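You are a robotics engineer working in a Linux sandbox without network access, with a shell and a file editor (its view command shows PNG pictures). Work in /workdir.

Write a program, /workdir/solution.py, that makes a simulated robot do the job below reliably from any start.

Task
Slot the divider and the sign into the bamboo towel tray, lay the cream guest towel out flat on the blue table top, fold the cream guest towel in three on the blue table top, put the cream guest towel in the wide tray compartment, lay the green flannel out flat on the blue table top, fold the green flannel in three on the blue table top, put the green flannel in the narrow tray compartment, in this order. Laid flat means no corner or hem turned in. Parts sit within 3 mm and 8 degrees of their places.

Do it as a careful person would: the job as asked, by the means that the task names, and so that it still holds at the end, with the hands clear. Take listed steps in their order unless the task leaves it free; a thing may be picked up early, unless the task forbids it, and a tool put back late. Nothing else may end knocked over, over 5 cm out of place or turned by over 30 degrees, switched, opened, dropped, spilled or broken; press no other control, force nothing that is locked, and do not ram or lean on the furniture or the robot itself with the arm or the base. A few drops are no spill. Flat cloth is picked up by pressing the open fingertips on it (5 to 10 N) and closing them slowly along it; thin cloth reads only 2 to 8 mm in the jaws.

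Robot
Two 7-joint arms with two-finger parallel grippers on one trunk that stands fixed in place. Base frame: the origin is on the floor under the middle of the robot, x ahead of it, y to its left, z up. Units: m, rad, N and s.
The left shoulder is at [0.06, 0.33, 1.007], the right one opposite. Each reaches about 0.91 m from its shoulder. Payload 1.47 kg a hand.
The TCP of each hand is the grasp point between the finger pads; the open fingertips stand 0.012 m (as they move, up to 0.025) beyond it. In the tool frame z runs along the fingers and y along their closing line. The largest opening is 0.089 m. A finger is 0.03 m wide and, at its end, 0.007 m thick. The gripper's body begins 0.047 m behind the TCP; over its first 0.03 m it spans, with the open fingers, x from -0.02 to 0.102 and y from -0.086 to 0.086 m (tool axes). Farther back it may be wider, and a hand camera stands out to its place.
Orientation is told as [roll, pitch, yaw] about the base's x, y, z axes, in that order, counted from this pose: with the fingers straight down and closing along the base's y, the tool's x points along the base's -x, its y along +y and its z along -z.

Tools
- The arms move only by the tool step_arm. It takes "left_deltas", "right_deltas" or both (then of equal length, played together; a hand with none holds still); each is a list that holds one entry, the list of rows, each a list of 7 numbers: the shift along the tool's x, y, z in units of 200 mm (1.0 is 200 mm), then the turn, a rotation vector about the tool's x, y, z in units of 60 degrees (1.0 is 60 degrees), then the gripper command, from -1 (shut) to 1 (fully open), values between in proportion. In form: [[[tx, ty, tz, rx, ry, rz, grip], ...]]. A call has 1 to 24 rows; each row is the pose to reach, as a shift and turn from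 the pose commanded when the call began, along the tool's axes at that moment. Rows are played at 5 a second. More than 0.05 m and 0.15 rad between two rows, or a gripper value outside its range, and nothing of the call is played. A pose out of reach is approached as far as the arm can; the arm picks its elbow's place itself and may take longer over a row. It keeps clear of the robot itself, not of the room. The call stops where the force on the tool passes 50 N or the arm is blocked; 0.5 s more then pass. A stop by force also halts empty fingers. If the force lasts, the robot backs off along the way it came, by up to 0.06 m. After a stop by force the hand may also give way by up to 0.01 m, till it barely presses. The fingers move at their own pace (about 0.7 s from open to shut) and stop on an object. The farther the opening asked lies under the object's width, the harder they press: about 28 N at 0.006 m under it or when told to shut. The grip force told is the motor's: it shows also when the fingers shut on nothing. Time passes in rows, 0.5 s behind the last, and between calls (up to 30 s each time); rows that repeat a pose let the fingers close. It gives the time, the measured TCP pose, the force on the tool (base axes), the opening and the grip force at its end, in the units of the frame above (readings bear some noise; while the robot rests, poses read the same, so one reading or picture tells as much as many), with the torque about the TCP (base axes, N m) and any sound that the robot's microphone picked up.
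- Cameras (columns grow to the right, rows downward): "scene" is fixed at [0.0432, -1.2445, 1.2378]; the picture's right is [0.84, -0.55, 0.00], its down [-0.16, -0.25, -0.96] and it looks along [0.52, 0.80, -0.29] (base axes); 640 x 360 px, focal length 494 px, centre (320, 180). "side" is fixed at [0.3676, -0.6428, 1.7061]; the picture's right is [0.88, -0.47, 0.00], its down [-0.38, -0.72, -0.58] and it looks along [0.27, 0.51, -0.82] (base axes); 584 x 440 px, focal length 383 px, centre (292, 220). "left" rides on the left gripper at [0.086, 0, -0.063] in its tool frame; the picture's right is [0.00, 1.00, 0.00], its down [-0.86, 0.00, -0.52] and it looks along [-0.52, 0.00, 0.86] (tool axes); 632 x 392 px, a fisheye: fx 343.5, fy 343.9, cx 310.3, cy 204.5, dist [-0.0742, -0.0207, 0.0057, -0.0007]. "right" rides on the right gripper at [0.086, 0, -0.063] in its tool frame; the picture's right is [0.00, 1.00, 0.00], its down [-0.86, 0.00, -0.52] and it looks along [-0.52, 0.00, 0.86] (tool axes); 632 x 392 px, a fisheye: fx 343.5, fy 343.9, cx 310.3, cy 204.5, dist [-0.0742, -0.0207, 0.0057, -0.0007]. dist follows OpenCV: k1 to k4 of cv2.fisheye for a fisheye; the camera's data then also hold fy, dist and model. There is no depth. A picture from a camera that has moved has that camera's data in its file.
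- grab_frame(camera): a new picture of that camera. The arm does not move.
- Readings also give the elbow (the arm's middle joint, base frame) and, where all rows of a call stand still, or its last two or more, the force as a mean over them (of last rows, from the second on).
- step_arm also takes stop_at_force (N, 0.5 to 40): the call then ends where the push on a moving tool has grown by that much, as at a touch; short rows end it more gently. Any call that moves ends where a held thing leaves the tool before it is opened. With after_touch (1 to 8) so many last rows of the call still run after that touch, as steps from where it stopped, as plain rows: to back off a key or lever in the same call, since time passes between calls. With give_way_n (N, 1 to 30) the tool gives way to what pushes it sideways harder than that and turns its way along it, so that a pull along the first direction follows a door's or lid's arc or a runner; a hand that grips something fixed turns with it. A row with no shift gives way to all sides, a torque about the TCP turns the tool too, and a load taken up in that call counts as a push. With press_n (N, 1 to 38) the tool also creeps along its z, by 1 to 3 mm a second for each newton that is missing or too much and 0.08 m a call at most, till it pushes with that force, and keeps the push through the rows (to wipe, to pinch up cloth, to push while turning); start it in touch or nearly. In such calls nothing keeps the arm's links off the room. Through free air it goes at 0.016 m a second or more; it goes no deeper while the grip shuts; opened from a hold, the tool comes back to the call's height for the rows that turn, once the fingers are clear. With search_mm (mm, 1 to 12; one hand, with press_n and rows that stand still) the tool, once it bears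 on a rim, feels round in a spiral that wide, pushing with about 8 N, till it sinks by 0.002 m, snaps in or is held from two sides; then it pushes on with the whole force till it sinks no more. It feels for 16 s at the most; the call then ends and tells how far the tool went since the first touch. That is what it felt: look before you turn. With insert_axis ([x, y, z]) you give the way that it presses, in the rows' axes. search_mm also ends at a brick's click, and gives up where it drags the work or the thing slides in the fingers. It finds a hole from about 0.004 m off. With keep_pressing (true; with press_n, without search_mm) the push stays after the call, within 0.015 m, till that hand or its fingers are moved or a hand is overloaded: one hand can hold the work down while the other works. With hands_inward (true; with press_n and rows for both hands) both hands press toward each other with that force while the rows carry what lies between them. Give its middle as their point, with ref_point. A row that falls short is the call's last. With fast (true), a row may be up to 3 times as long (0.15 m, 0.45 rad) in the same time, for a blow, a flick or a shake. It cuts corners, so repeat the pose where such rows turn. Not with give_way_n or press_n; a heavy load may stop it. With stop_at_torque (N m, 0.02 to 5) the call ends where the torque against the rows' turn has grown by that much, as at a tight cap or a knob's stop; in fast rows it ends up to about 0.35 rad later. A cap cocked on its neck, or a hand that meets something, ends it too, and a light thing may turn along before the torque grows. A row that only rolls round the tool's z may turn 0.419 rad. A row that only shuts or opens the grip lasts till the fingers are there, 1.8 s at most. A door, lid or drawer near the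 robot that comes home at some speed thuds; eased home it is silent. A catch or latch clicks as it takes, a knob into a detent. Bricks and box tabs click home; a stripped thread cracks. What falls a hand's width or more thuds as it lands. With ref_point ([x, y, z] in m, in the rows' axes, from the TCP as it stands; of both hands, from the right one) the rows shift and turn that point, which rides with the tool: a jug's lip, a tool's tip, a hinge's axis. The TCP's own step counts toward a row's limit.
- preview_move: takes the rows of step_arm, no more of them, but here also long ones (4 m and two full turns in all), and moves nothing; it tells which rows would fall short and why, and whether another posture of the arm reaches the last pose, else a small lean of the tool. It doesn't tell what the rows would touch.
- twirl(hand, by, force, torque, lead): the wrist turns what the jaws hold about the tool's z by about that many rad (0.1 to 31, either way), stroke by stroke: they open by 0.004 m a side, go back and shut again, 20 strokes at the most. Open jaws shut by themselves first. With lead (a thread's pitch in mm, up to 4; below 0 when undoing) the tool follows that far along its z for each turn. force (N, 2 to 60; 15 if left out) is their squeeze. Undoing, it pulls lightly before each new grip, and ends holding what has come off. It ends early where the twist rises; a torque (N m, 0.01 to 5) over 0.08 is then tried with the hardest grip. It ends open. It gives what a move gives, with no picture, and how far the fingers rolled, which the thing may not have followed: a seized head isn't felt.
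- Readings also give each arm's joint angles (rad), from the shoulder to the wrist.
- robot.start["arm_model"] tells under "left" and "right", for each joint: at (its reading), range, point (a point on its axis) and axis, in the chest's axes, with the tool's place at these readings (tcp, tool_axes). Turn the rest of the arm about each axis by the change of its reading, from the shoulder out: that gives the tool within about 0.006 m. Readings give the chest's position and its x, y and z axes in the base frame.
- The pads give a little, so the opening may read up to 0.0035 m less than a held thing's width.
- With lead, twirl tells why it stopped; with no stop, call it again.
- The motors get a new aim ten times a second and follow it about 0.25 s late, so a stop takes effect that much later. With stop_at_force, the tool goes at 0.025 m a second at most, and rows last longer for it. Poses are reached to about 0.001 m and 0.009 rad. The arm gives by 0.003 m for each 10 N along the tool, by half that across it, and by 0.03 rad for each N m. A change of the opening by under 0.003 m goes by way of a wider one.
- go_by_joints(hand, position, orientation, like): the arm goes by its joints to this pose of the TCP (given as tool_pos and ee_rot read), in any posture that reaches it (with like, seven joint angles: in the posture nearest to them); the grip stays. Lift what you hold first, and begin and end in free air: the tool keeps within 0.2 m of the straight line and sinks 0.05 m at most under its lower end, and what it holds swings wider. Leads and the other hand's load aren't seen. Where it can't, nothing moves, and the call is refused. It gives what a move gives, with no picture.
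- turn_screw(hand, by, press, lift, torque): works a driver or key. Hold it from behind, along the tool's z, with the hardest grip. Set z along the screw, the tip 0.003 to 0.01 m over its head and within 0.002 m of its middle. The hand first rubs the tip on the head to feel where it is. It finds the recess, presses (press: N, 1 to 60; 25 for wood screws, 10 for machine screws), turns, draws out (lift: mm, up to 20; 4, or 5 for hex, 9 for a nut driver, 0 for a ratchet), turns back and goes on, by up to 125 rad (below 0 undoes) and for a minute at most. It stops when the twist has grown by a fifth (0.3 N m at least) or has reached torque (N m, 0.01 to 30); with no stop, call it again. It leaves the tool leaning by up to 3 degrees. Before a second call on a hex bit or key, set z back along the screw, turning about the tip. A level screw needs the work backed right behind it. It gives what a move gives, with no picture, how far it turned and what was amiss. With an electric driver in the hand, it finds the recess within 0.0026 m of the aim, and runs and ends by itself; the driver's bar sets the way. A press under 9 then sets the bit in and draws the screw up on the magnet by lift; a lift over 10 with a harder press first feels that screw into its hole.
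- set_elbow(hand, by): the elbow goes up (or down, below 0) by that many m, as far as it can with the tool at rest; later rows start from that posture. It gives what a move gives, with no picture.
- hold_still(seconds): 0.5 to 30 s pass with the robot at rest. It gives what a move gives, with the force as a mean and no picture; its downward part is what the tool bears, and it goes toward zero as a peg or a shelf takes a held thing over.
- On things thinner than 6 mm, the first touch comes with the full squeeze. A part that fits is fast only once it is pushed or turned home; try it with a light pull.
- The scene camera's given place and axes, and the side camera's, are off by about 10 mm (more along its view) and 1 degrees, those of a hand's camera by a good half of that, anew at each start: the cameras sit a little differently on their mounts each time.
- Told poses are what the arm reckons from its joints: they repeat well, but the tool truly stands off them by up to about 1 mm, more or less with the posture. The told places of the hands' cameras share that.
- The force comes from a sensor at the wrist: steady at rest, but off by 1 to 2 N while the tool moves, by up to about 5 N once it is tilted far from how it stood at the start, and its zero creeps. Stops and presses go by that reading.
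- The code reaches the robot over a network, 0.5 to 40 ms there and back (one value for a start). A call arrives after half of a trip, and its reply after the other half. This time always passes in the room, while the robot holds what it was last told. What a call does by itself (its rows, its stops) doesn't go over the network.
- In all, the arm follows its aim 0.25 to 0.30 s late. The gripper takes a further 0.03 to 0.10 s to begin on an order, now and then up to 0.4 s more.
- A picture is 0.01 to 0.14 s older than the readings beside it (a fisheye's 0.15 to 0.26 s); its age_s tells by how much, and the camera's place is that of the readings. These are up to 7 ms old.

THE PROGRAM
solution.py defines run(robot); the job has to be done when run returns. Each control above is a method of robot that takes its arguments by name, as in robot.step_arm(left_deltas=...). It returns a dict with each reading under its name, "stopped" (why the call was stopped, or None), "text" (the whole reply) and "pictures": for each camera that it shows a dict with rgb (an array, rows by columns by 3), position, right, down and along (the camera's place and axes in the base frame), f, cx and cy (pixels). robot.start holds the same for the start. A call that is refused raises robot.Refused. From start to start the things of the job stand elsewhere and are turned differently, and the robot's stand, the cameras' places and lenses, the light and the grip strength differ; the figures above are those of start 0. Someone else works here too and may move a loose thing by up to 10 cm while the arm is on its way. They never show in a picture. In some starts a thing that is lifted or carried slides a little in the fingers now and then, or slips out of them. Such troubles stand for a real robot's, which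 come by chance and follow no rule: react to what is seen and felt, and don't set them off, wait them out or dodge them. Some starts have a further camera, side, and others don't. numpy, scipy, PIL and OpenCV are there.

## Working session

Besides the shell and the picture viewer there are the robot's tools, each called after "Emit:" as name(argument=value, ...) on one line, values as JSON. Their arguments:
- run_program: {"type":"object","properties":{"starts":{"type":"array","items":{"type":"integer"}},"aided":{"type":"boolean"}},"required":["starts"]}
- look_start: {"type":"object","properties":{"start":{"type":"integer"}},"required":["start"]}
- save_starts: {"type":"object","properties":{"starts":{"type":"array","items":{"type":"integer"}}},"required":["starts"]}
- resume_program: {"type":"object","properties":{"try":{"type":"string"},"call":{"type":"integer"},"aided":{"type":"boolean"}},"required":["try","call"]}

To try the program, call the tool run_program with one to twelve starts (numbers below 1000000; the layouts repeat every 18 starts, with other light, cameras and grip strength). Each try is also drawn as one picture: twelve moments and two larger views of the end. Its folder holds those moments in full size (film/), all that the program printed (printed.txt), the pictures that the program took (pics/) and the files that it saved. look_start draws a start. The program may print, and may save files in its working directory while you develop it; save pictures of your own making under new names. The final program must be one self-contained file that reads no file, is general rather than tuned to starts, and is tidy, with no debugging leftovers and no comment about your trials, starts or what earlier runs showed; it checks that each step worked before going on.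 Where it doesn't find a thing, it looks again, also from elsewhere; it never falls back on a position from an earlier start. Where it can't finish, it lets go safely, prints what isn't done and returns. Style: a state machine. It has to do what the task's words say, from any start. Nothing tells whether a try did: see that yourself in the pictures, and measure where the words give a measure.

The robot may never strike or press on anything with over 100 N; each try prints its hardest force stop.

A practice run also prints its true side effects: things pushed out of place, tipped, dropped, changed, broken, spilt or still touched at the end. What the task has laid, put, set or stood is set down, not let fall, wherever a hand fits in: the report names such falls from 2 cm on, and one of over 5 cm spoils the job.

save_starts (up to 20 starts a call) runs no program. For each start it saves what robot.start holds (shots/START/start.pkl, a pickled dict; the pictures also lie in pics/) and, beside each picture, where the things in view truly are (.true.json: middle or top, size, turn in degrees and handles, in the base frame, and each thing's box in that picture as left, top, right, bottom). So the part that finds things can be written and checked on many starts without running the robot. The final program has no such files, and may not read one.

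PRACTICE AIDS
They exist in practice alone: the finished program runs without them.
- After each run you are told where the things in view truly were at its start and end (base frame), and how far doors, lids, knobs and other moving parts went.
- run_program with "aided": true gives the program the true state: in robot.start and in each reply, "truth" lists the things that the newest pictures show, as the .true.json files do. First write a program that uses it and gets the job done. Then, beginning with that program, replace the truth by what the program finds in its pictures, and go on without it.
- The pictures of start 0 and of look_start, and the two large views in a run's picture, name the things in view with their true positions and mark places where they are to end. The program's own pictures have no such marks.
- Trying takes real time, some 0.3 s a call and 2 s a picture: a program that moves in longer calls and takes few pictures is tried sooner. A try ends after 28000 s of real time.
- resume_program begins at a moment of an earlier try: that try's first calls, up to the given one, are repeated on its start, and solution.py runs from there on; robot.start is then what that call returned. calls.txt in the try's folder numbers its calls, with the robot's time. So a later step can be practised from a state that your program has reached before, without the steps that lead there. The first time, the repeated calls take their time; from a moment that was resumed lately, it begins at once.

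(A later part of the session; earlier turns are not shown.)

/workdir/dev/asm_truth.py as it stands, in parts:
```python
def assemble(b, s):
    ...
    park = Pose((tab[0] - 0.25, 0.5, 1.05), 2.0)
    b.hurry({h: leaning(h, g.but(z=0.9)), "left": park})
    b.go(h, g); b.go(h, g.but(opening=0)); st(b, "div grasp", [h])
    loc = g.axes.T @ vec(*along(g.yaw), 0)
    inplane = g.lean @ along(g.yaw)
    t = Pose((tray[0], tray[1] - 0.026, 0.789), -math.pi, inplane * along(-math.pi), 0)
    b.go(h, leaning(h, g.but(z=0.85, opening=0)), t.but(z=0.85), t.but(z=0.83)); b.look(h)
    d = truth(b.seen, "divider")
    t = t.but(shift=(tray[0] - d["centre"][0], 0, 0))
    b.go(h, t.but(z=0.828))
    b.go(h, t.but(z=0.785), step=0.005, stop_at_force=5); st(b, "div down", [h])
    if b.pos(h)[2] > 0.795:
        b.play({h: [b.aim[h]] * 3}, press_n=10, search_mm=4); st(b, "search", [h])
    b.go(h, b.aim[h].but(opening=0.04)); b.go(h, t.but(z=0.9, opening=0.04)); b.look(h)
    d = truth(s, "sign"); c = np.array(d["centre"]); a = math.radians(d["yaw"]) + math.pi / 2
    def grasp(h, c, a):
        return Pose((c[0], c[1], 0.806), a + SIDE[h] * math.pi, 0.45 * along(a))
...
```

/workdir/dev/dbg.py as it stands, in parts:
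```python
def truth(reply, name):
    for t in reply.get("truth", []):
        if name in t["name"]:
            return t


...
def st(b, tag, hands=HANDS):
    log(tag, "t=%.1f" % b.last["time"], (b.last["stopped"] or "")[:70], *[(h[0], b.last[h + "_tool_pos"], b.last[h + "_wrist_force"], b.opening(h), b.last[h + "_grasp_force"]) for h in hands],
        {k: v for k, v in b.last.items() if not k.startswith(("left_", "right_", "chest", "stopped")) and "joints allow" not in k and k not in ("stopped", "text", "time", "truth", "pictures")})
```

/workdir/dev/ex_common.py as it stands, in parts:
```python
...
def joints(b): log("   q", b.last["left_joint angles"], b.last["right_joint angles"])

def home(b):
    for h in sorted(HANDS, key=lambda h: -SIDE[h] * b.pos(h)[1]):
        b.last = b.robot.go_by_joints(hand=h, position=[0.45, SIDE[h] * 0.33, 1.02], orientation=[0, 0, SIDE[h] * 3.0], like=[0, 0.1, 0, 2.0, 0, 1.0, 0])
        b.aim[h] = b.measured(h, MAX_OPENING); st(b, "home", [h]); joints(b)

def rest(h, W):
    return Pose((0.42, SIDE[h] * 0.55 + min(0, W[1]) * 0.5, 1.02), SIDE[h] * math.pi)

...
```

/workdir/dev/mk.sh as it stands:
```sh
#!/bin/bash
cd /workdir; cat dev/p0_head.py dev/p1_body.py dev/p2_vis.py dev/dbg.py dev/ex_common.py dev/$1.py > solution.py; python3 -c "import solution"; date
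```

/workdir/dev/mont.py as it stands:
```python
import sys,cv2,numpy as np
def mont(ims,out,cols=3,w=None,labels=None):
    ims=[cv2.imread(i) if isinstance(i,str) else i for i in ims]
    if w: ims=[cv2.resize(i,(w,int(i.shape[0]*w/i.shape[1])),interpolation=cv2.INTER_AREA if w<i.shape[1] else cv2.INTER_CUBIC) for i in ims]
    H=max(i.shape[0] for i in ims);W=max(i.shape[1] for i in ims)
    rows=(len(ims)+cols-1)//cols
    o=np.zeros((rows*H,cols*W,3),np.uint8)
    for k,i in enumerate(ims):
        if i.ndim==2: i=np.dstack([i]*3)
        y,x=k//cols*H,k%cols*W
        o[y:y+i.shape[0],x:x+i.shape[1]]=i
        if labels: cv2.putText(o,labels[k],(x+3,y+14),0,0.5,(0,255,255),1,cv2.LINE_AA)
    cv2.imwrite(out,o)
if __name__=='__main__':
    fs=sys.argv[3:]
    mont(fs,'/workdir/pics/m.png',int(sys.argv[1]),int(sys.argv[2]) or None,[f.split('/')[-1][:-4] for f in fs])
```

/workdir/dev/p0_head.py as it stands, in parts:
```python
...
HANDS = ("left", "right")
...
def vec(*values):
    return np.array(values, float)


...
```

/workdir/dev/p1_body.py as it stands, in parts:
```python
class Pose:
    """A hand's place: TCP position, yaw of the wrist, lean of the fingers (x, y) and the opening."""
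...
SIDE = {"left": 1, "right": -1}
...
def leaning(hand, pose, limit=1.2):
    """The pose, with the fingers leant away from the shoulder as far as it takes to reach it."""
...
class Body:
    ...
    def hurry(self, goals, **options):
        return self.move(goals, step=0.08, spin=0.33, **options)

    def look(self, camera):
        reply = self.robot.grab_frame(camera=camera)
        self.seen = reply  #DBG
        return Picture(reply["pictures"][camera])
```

View /workdir/pics/m.png

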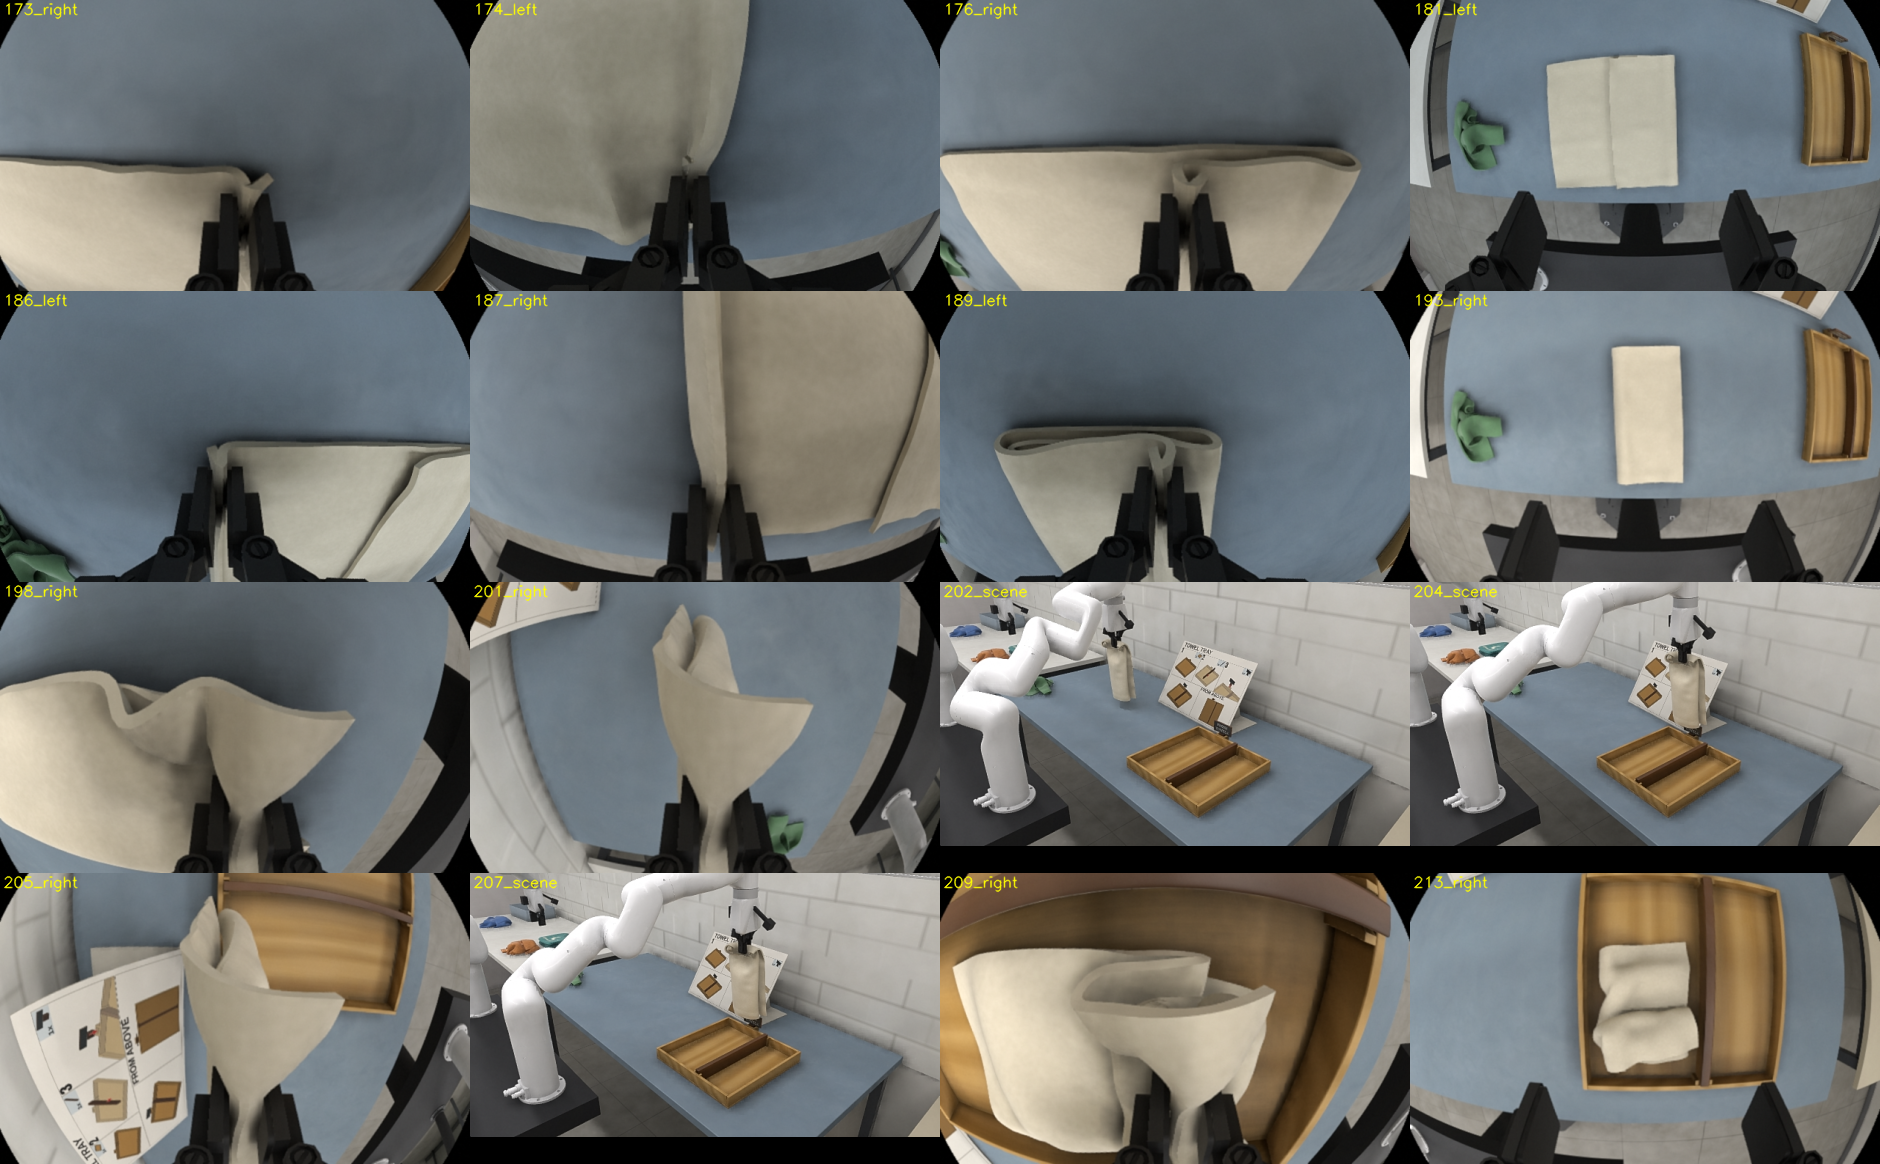

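```bash
cd /workdir
cat > dev/e8.py <<'EOF'
def run(robot):
    b = Body(robot)
    s = robot.start
    home(b)
    tab = np.array(truth(s, "table")["top"])
    def both(x, y, z, yaw, lean, y0=0):
        b.hurry({h: Pose((x, y0 + SIDE[h] * y, z), SIDE[h] * yaw, (lean[0], SIDE[h] * lean[1])) for h in HANDS}, hold=2)
        for h in HANDS: b.look(h)
        st(b, "view"); joints(b)
    both(0.42, 0.33, 1.2, math.pi, (0.4, 0))
    y0 = tab[1] * 0.6; x0 = 0.42 + (tab[0] - 0.57) * 0.5
    both(x0, 0.22, 1.05, 1.45 * math.pi, (0.45, 0.15), y0)
    both(x0 + 0.12, 0.22, 1.0, math.pi, (0.9, -0.1), y0)
    both(x0, 0.2, 1.05, 0.55 * math.pi, (0.4, -0.6), y0)
    both(x0 + 0.05, 0.25, 1.05, 0.5, (0, -0.2), y0)
    both(0.42, 0.33, 1.1, math.pi, (0.4, 0))
    h = "right"; tray = tab + vec(-0.105, -0.375, 0)
    b.hurry({h: Pose((tray[0] - 0.05, tray[1], 1.12), -math.pi, (0.36, 0)), "left": rest("left", tab)}, hold=2); b.look(h)
    for n in ("divider", "sign"):
        c = np.array(truth(s, n)["centre"])
        b.hurry({h: leaning(h, Pose((c[0] - 0.06, c[1], 1.08 if n == "divider" else 0.92), -math.pi, (0.36, 0)))}, hold=2); b.look(h)
    assemble(b, s)
EOF
sed -i 's/    t = t.but(shift=(tray\[0\] - d\["centre"\]\[0\], 0, 0))/    b.hurry({"left": leaning("left", Pose((tray[0] - 0.03, max(tray[1] + 0.27, -0.3), 0.9), 1.5 * math.pi, (0, -0.45)))}, hold=2); b.look("left"); st(b, "observer"); b.hurry({"left": park})/' dev/asm_truth.py
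cat dev/asm_truth.py dev/e8.py > dev/e8b.py; dev/mk.sh e8b
```

```text
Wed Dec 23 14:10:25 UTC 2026
```

Emit:
run_program(starts=[2,4,6,11,13], aided=true)

```text
start 2: the program ran to its end; ended at 77 s after 50 calls; force stops 0; side effects: none; picture: runs/009_start2/film.png
truly, at the start (base frame, m): dark divider middle [0.622, -0.264, 0.762], turned -95.0 degrees; towel sign middle [0.704, -0.109, 0.78], turned -114.0 degrees; cream guest towel middle [0.738, 0.156, 0.765], its own corners [[0.75, 0.234, 0.744], [0.672, 0.166, 0.743], [0.679, 0.034, 0.743], [0.744, 0.229, 0.791]], 22% lying open; blue table top top [0.72, -0.3, 0.74], turned -90.0 degrees; wide tray compartment top [0.615, -0.608, 0.746], turned -90.0 degrees; green flannel middle [0.527, 0.107, 0.761], its own corners [[0.569, 0.084, 0.743], [0.513, 0.008, 0.748], [0.443, 0.038, 0.747], [0.613, 0.141, 0.748]], 30% lying open; narrow tray compartment top [0.615, -0.769, 0.746], turned -90.0 degrees
truly, at the end (base frame, m): dark divider middle [0.614, -0.701, 0.784], turned -91.0 degrees; towel sign middle [0.8, -0.616, 0.82], turned -91.0 degrees; cream guest towel middle [0.738, 0.156, 0.765], its own corners [[0.75, 0.234, 0.744], [0.672, 0.166, 0.743], [0.679, 0.034, 0.743], [0.744, 0.229, 0.791]], 22% lying open; blue table top top [0.72, -0.3, 0.74], turned -90.0 degrees; wide tray compartment top [0.616, -0.609, 0.746], turned -91.0 degrees; green flannel middle [0.527, 0.107, 0.761], its own corners [[0.569, 0.084, 0.743], [0.513, 0.008, 0.748], [0.443, 0.038, 0.747], [0.613, 0.141, 0.748]], 30% lying open; narrow tray compartment top [0.613, -0.769, 0.746], turned -91.0 degrees; bamboo towel tray middle [0.629, -0.676, 0.76], turned -91.0 degrees;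 towel tray leaflet middle [0.959, -0.3, 0.873], turned -90.0 degrees

start 4: the program ran to its end; ended at 89 s after 59 calls; force stops 0; side effects: none; picture: runs/009_start4/film.png
truly, at the start (base frame, m): dark divider middle [0.664, 0.041, 0.762], turned -34.0 degrees; towel sign middle [0.774, 0.266, 0.78], turned -98.0 degrees; cream guest towel middle [0.758, 0.444, 0.764], its own corners [[0.755, 0.529, 0.743], [0.694, 0.444, 0.743], [0.72, 0.303, 0.743], [0.751, 0.519, 0.801]], 23% lying open; blue table top top [0.72, 0.0, 0.74], turned -90.0 degrees; wide tray compartment top [0.615, -0.308, 0.746], turned -90.0 degrees; green flannel middle [0.528, 0.38, 0.762], its own corners [[0.571, 0.373, 0.744], [0.543, 0.286, 0.744], [0.474, 0.288, 0.747], [0.6, 0.448, 0.751]], 28% lying open; narrow tray compartment top [0.615, -0.469, 0.746], turned -90.0 degrees
truly, at the end (base frame, m): dark divider middle [0.616, -0.403, 0.784], turned -90.0 degrees; towel sign middle [0.796, -0.391, 0.772], turned -54.0 degrees; cream guest towel middle [0.758, 0.444, 0.764], its own corners [[0.755, 0.529, 0.743], [0.694, 0.444, 0.743], [0.72, 0.303, 0.743], [0.751, 0.519, 0.801]], 23% lying open; blue table top top [0.72, 0.0, 0.74], turned -90.0 degrees; wide tray compartment top [0.616, -0.308, 0.746], turned -90.0 degrees; green flannel middle [0.528, 0.38, 0.762], its own corners [[0.571, 0.373, 0.744], [0.543, 0.286, 0.744], [0.474, 0.288, 0.747], [0.6, 0.448, 0.751]], 28% lying open; narrow tray compartment top [0.615, -0.469, 0.746], turned -90.0 degrees; bamboo towel tray middle [0.63, -0.376, 0.76], turned -90.0 degrees

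start 6: the program ran to its end; ended at 59 s after 49 calls; force stops 0; side effects: none; picture: runs/009_start6/film.png
truly, at the start (base frame, m): dark divider middle [0.493, -0.42, 0.762], turned -51.0 degrees; towel sign middle [0.571, -0.18, 0.78], turned -72.0 degrees; cream guest towel middle [0.571, 0.1, 0.763], its own corners [[0.569, 0.171, 0.743], [0.505, 0.091, 0.743], [0.546, -0.045, 0.743], [0.555, 0.177, 0.788]], 23% lying open; blue table top top [0.57, -0.35, 0.74], turned -90.0 degrees; wide tray compartment top [0.465, -0.658, 0.746], turned -90.0 degrees; green flannel middle [0.384, -0.011, 0.761], its own corners [[0.426, -0.021, 0.744], [0.391, -0.108, 0.744], [0.322, -0.093, 0.747], [0.463, 0.048, 0.752]], 29% lying open; narrow tray compartment top [0.465, -0.819, 0.746], turned -90.0 degrees; bamboo towel tray middle [0.479, -0.725, 0.76], turned -90.0 degrees
truly, at the end (base frame, m): dark divider middle [0.467, -0.751, 0.768], turned -90.0 degrees; towel sign middle [0.647, -0.67, 0.786], turned -91.0 degrees; cream guest towel middle [0.571, 0.1, 0.763], its own corners [[0.569, 0.171, 0.743], [0.505, 0.091, 0.743], [0.546, -0.045, 0.743], [0.555, 0.177, 0.788]], 23% lying open; blue table top top [0.57, -0.35, 0.74], turned -90.0 degrees; wide tray compartment top [0.466, -0.658, 0.746], turned -90.0 degrees; green flannel middle [0.384, -0.011, 0.761], its own corners [[0.426, -0.021, 0.744], [0.391, -0.108, 0.744], [0.322, -0.093, 0.747], [0.463, 0.048, 0.752]], 29% lying open; narrow tray compartment top [0.466, -0.819, 0.746], turned -90.0 degrees; bamboo towel tray middle [0.48, -0.725, 0.76], turned -90.0 degrees; towel tray leaflet middle [0.789, -0.423, 0.873], turned -88.0 degrees

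start 11: the program ran to its end; ended at 60 s after 49 calls; force stops 0; side effects: none; picture: runs/009_start11/film.png
truly, at the start (base frame, m): dark divider middle [0.552, -0.02, 0.762], turned 20.0 degrees; towel sign middle [0.574, 0.202, 0.78], turned -59.0 degrees; cream guest towel middle [0.615, 0.402, 0.763], its own corners [[0.618, 0.483, 0.743], [0.547, 0.405, 0.743], [0.56, 0.265, 0.743], [0.617, 0.485, 0.78]], 23% lying open; blue table top top [0.62, 0.0, 0.74], turned -90.0 degrees; wide tray compartment top [0.515, -0.308, 0.746], turned -90.0 degrees; green flannel middle [0.407, 0.434, 0.763], its own corners [[0.451, 0.443, 0.746], [0.446, 0.347, 0.746], [0.384, 0.33, 0.746], [0.453, 0.518, 0.752]], 30% lying open; narrow tray compartment top [0.515, -0.469, 0.746], turned -90.0 degrees; bamboo towel tray middle [0.529, -0.375, 0.76], turned -90.0 degrees
truly, at the end (base frame, m): dark divider middle [0.516, -0.401, 0.768], turned -90.0 degrees; towel sign middle [0.696, -0.32, 0.786], turned -90.0 degrees; cream guest towel middle [0.615, 0.402, 0.763], its own corners [[0.618, 0.483, 0.743], [0.547, 0.405, 0.743], [0.56, 0.265, 0.743], [0.617, 0.485, 0.78]], 23% lying open; blue table top top [0.62, 0.0, 0.74], turned -90.0 degrees; wide tray compartment top [0.515, -0.308, 0.746], turned -90.0 degrees; green flannel middle [0.407, 0.434, 0.763], its own corners [[0.451, 0.443, 0.746], [0.446, 0.347, 0.746], [0.384, 0.33, 0.746], [0.453, 0.518, 0.752]], 30% lying open; narrow tray compartment top [0.515, -0.469, 0.746], turned -90.0 degrees; bamboo towel tray middle [0.529, -0.375, 0.76], turned -90.0 degrees; towel tray leaflet middle [0.829, 0.05, 0.873], turned -98.0 degrees

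start 13: the program ran to its end; ended at 95 s after 59 calls; force stops 0; side effects: none; picture: runs/009_start13/film.png
truly, at the start (base frame, m): dark divider middle [0.659, -0.044, 0.762], turned -152.0 degrees; towel sign middle [0.699, 0.207, 0.78], turned -65.0 degrees; cream guest towel middle [0.734, 0.464, 0.762], its own corners [[0.739, 0.556, 0.75], [0.667, 0.474, 0.743], [0.679, 0.326, 0.743], [0.739, 0.546, 0.79]], 24% lying open; blue table top top [0.72, 0.0, 0.74], turned -90.0 degrees; wide tray compartment top [0.615, -0.308, 0.746], turned -90.0 degrees; green flannel middle [0.511, 0.313, 0.762], its own corners [[0.547, 0.307, 0.743], [0.51, 0.22, 0.746], [0.457, 0.223, 0.747], [0.586, 0.388, 0.745]], 26% lying open; narrow tray compartment top [0.615, -0.469, 0.746], turned -90.0 degrees; bamboo towel tray middle [0.629, -0.375, 0.76], turned -90.0 degrees
truly, at the end (base frame, m): dark divider middle [0.616, -0.4, 0.784], turned 90.0 degrees; towel sign middle [0.799, -0.323, 0.786], turned -91.0 degrees; cream guest towel middle [0.734, 0.464, 0.762], its own corners [[0.739, 0.556, 0.75], [0.667, 0.474, 0.743], [0.679, 0.326, 0.743], [0.739, 0.546, 0.79]], 24% lying open; blue table top top [0.72, 0.0, 0.74], turned -90.0 degrees; wide tray compartment top [0.617, -0.308, 0.746], turned -91.0 degrees; green flannel middle [0.511, 0.313, 0.762], its own corners [[0.547, 0.307, 0.743], [0.51, 0.22, 0.746], [0.457, 0.223, 0.747], [0.586, 0.388, 0.745]], 26% lying open; narrow tray compartment top [0.616, -0.469, 0.746], turned -91.0 degrees; bamboo towel tray middle [0.63, -0.376, 0.76], turned -91.0 degrees; towel tray leaflet middle [0.916, 0.05, 0.873], turned -83.0 degrees
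```

```bash
cd /workdir; grep -h "SHORT\|down" runs/009*/log.txt | sed "s/.*{'left hand out/L/; s/.*{'right hand out/R/; s/stopped.*muc//" | cut -c1-200; python3 dev/mont.py 5 380 $(ls runs/009_start11/pics/*.png | grep -v /000_ | sed -n '1,10p;13,22p')
```

```text
[   82] div down t=43.3  ('r', [0.5159, -0.4012, 0.7891], [-0.6, -0.1, 3.2], 0.0139, 27.7) {}
[  109] sign down t=57.2 stopped in row 11 (right hand): the force on the tool changed by as mu ('r', [0.6961, -0.3204, 0.8109], [0.7, 0.1, 0.4], 0.08, 27.7) {}
[   89] div down t=48.7  ('r', [0.615, -0.402, 0.8062], [0.4, -0.2, 0.8], 0.0141, 27.9) {}
[  151] sign down t=79.5 h ('l', [0.5698, -0.0505, 0.8077], [-0.6, 0.0, -0.6], 0.08, 27.3) {}
[  176] sign down t=92.4  ('r', [0.7954, -0.3206, 0.8449], [0.1, -0.4, 0.6], 0.08, 27.4) {}
[   83] div down t=42.5  ('r', [0.6145, -0.701, 0.8048], [1.0, -0.3, 0.2], 0.014, 26.9) {}
[  148] sign down t=74.2  ('r', [0.7968, -0.616, 0.847], [0.3, -0.7, 0.8], 0.08, 27.0) {}
[   84] div down t=44.6  ('r', [0.6154, -0.4021, 0.8026], [1.0, -0.1, 1.2], 0.0139, 27.5) {}
[  139] sign down t=73.7 h ('l', [0.5719, -0.0489, 0.805], [0.8, -0.6, 0.7], 0.08, 27.1) {}
[  162] sign down t=86.4  ('r', [0.7965, -0.3183, 0.8417], [0.3, 0.4, 0.7], 0.08, 27.5) {}
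[   73] div down t=41.8  ('r', [0.4669, -0.7508, 0.7888], [-0.2, 0.1, 0.4], 0.0141, 27.8) {}
[  103] sign down t=57.0 stopped in row 11 (right hand): the force on the tool changed by as mu ('r', [0.6462, -0.67, 0.8119], [-0.1, -0.6, 0.7], 0.08, 27.8) {}
```

View /workdir/pics/m.png

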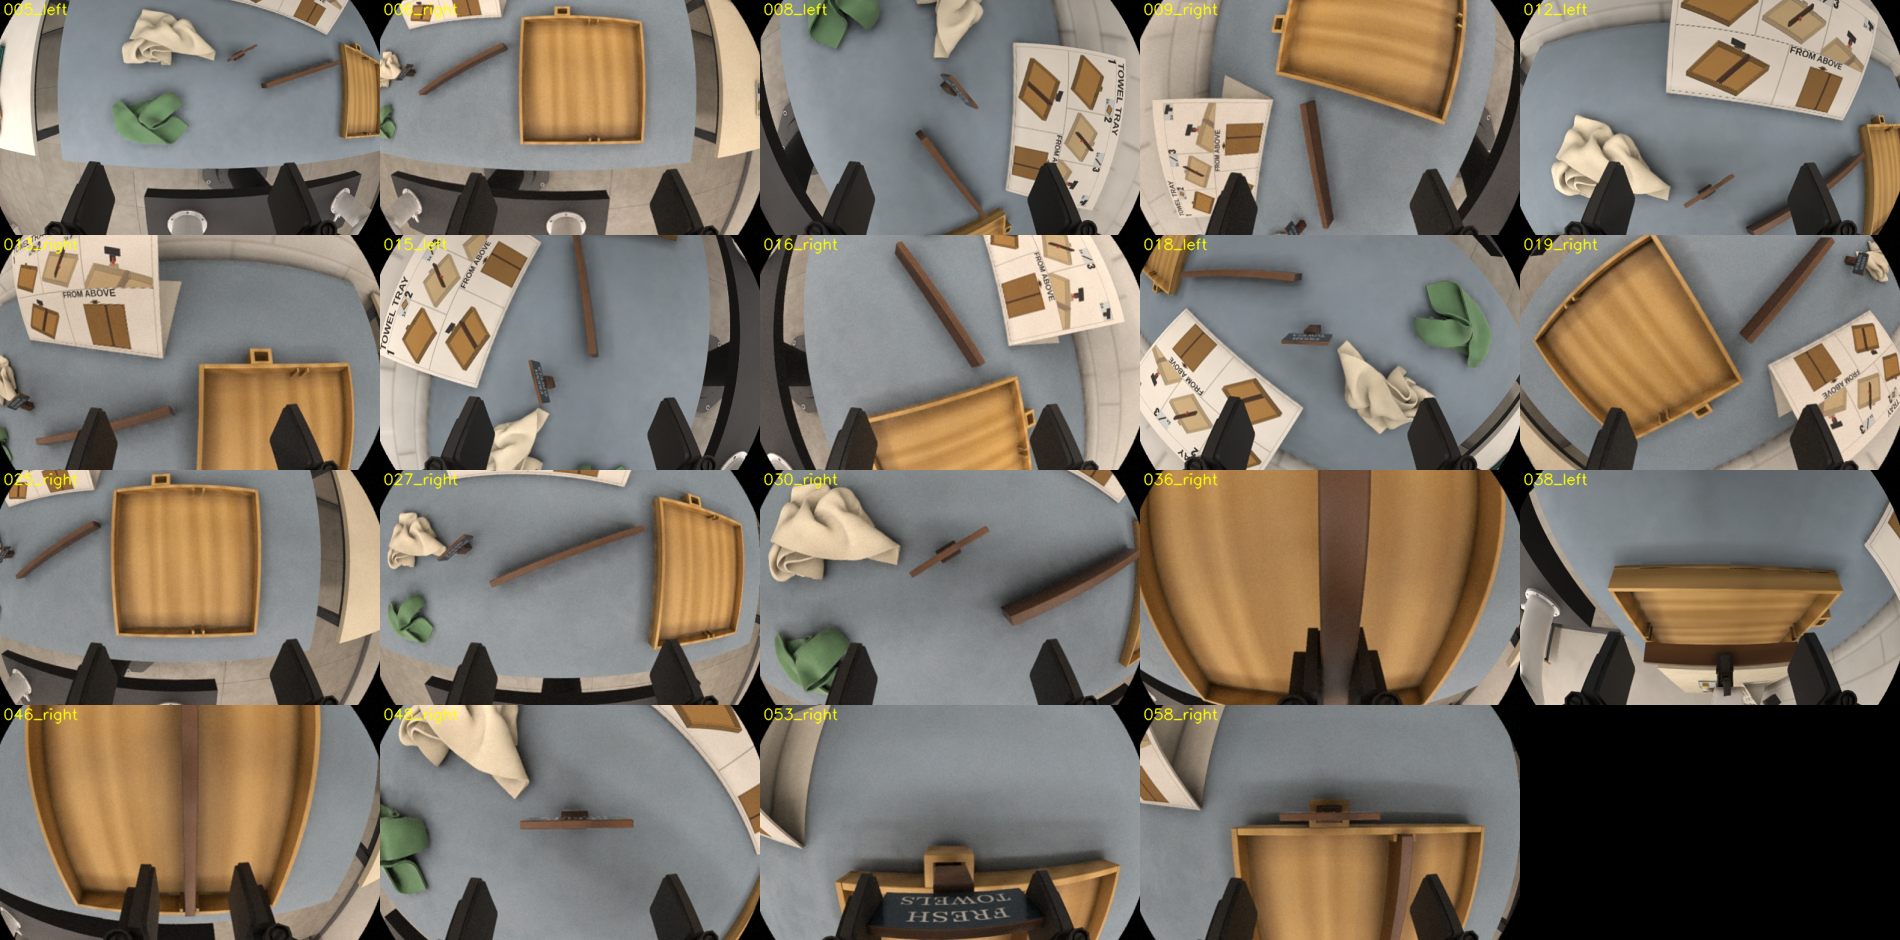

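```bash
cd /workdir; ls dev runs; wc -l dev/*.py
```

```text
dev:
asm_truth.py
base.py
dbg.py
e1.py
e2.py
e3.py
e4.py
e5.py
e6.py
e7.py
e8.py
e8b.py
ex_common.py
last.sh
mk.sh
mont.py
p0_head.py
p1_body.py
p2_vis.py
util.py

runs:
002_start7
003_start7
004_start0
004_start11
004_start7
004_start9
005_start0
005_start11
005_start12
005_start7
006_start12
007_start12
008_start12
009_start11
009_start13
009_start2
009_start4
009_start6
   42 dev/asm_truth.py
  165 dev/base.py
   16 dev/dbg.py
   32 dev/e1.py
   32 dev/e2.py
   74 dev/e3.py
  105 dev/e4.py
   31 dev/e5.py
   51 dev/e6.py
   35 dev/e7.py
   22 dev/e8.py
   64 dev/e8b.py
  108 dev/ex_common.py
   16 dev/mont.py
   73 dev/p0_head.py
  148 dev/p1_body.py
   49 dev/p2_vis.py
    5 dev/util.py
 1068 total
```

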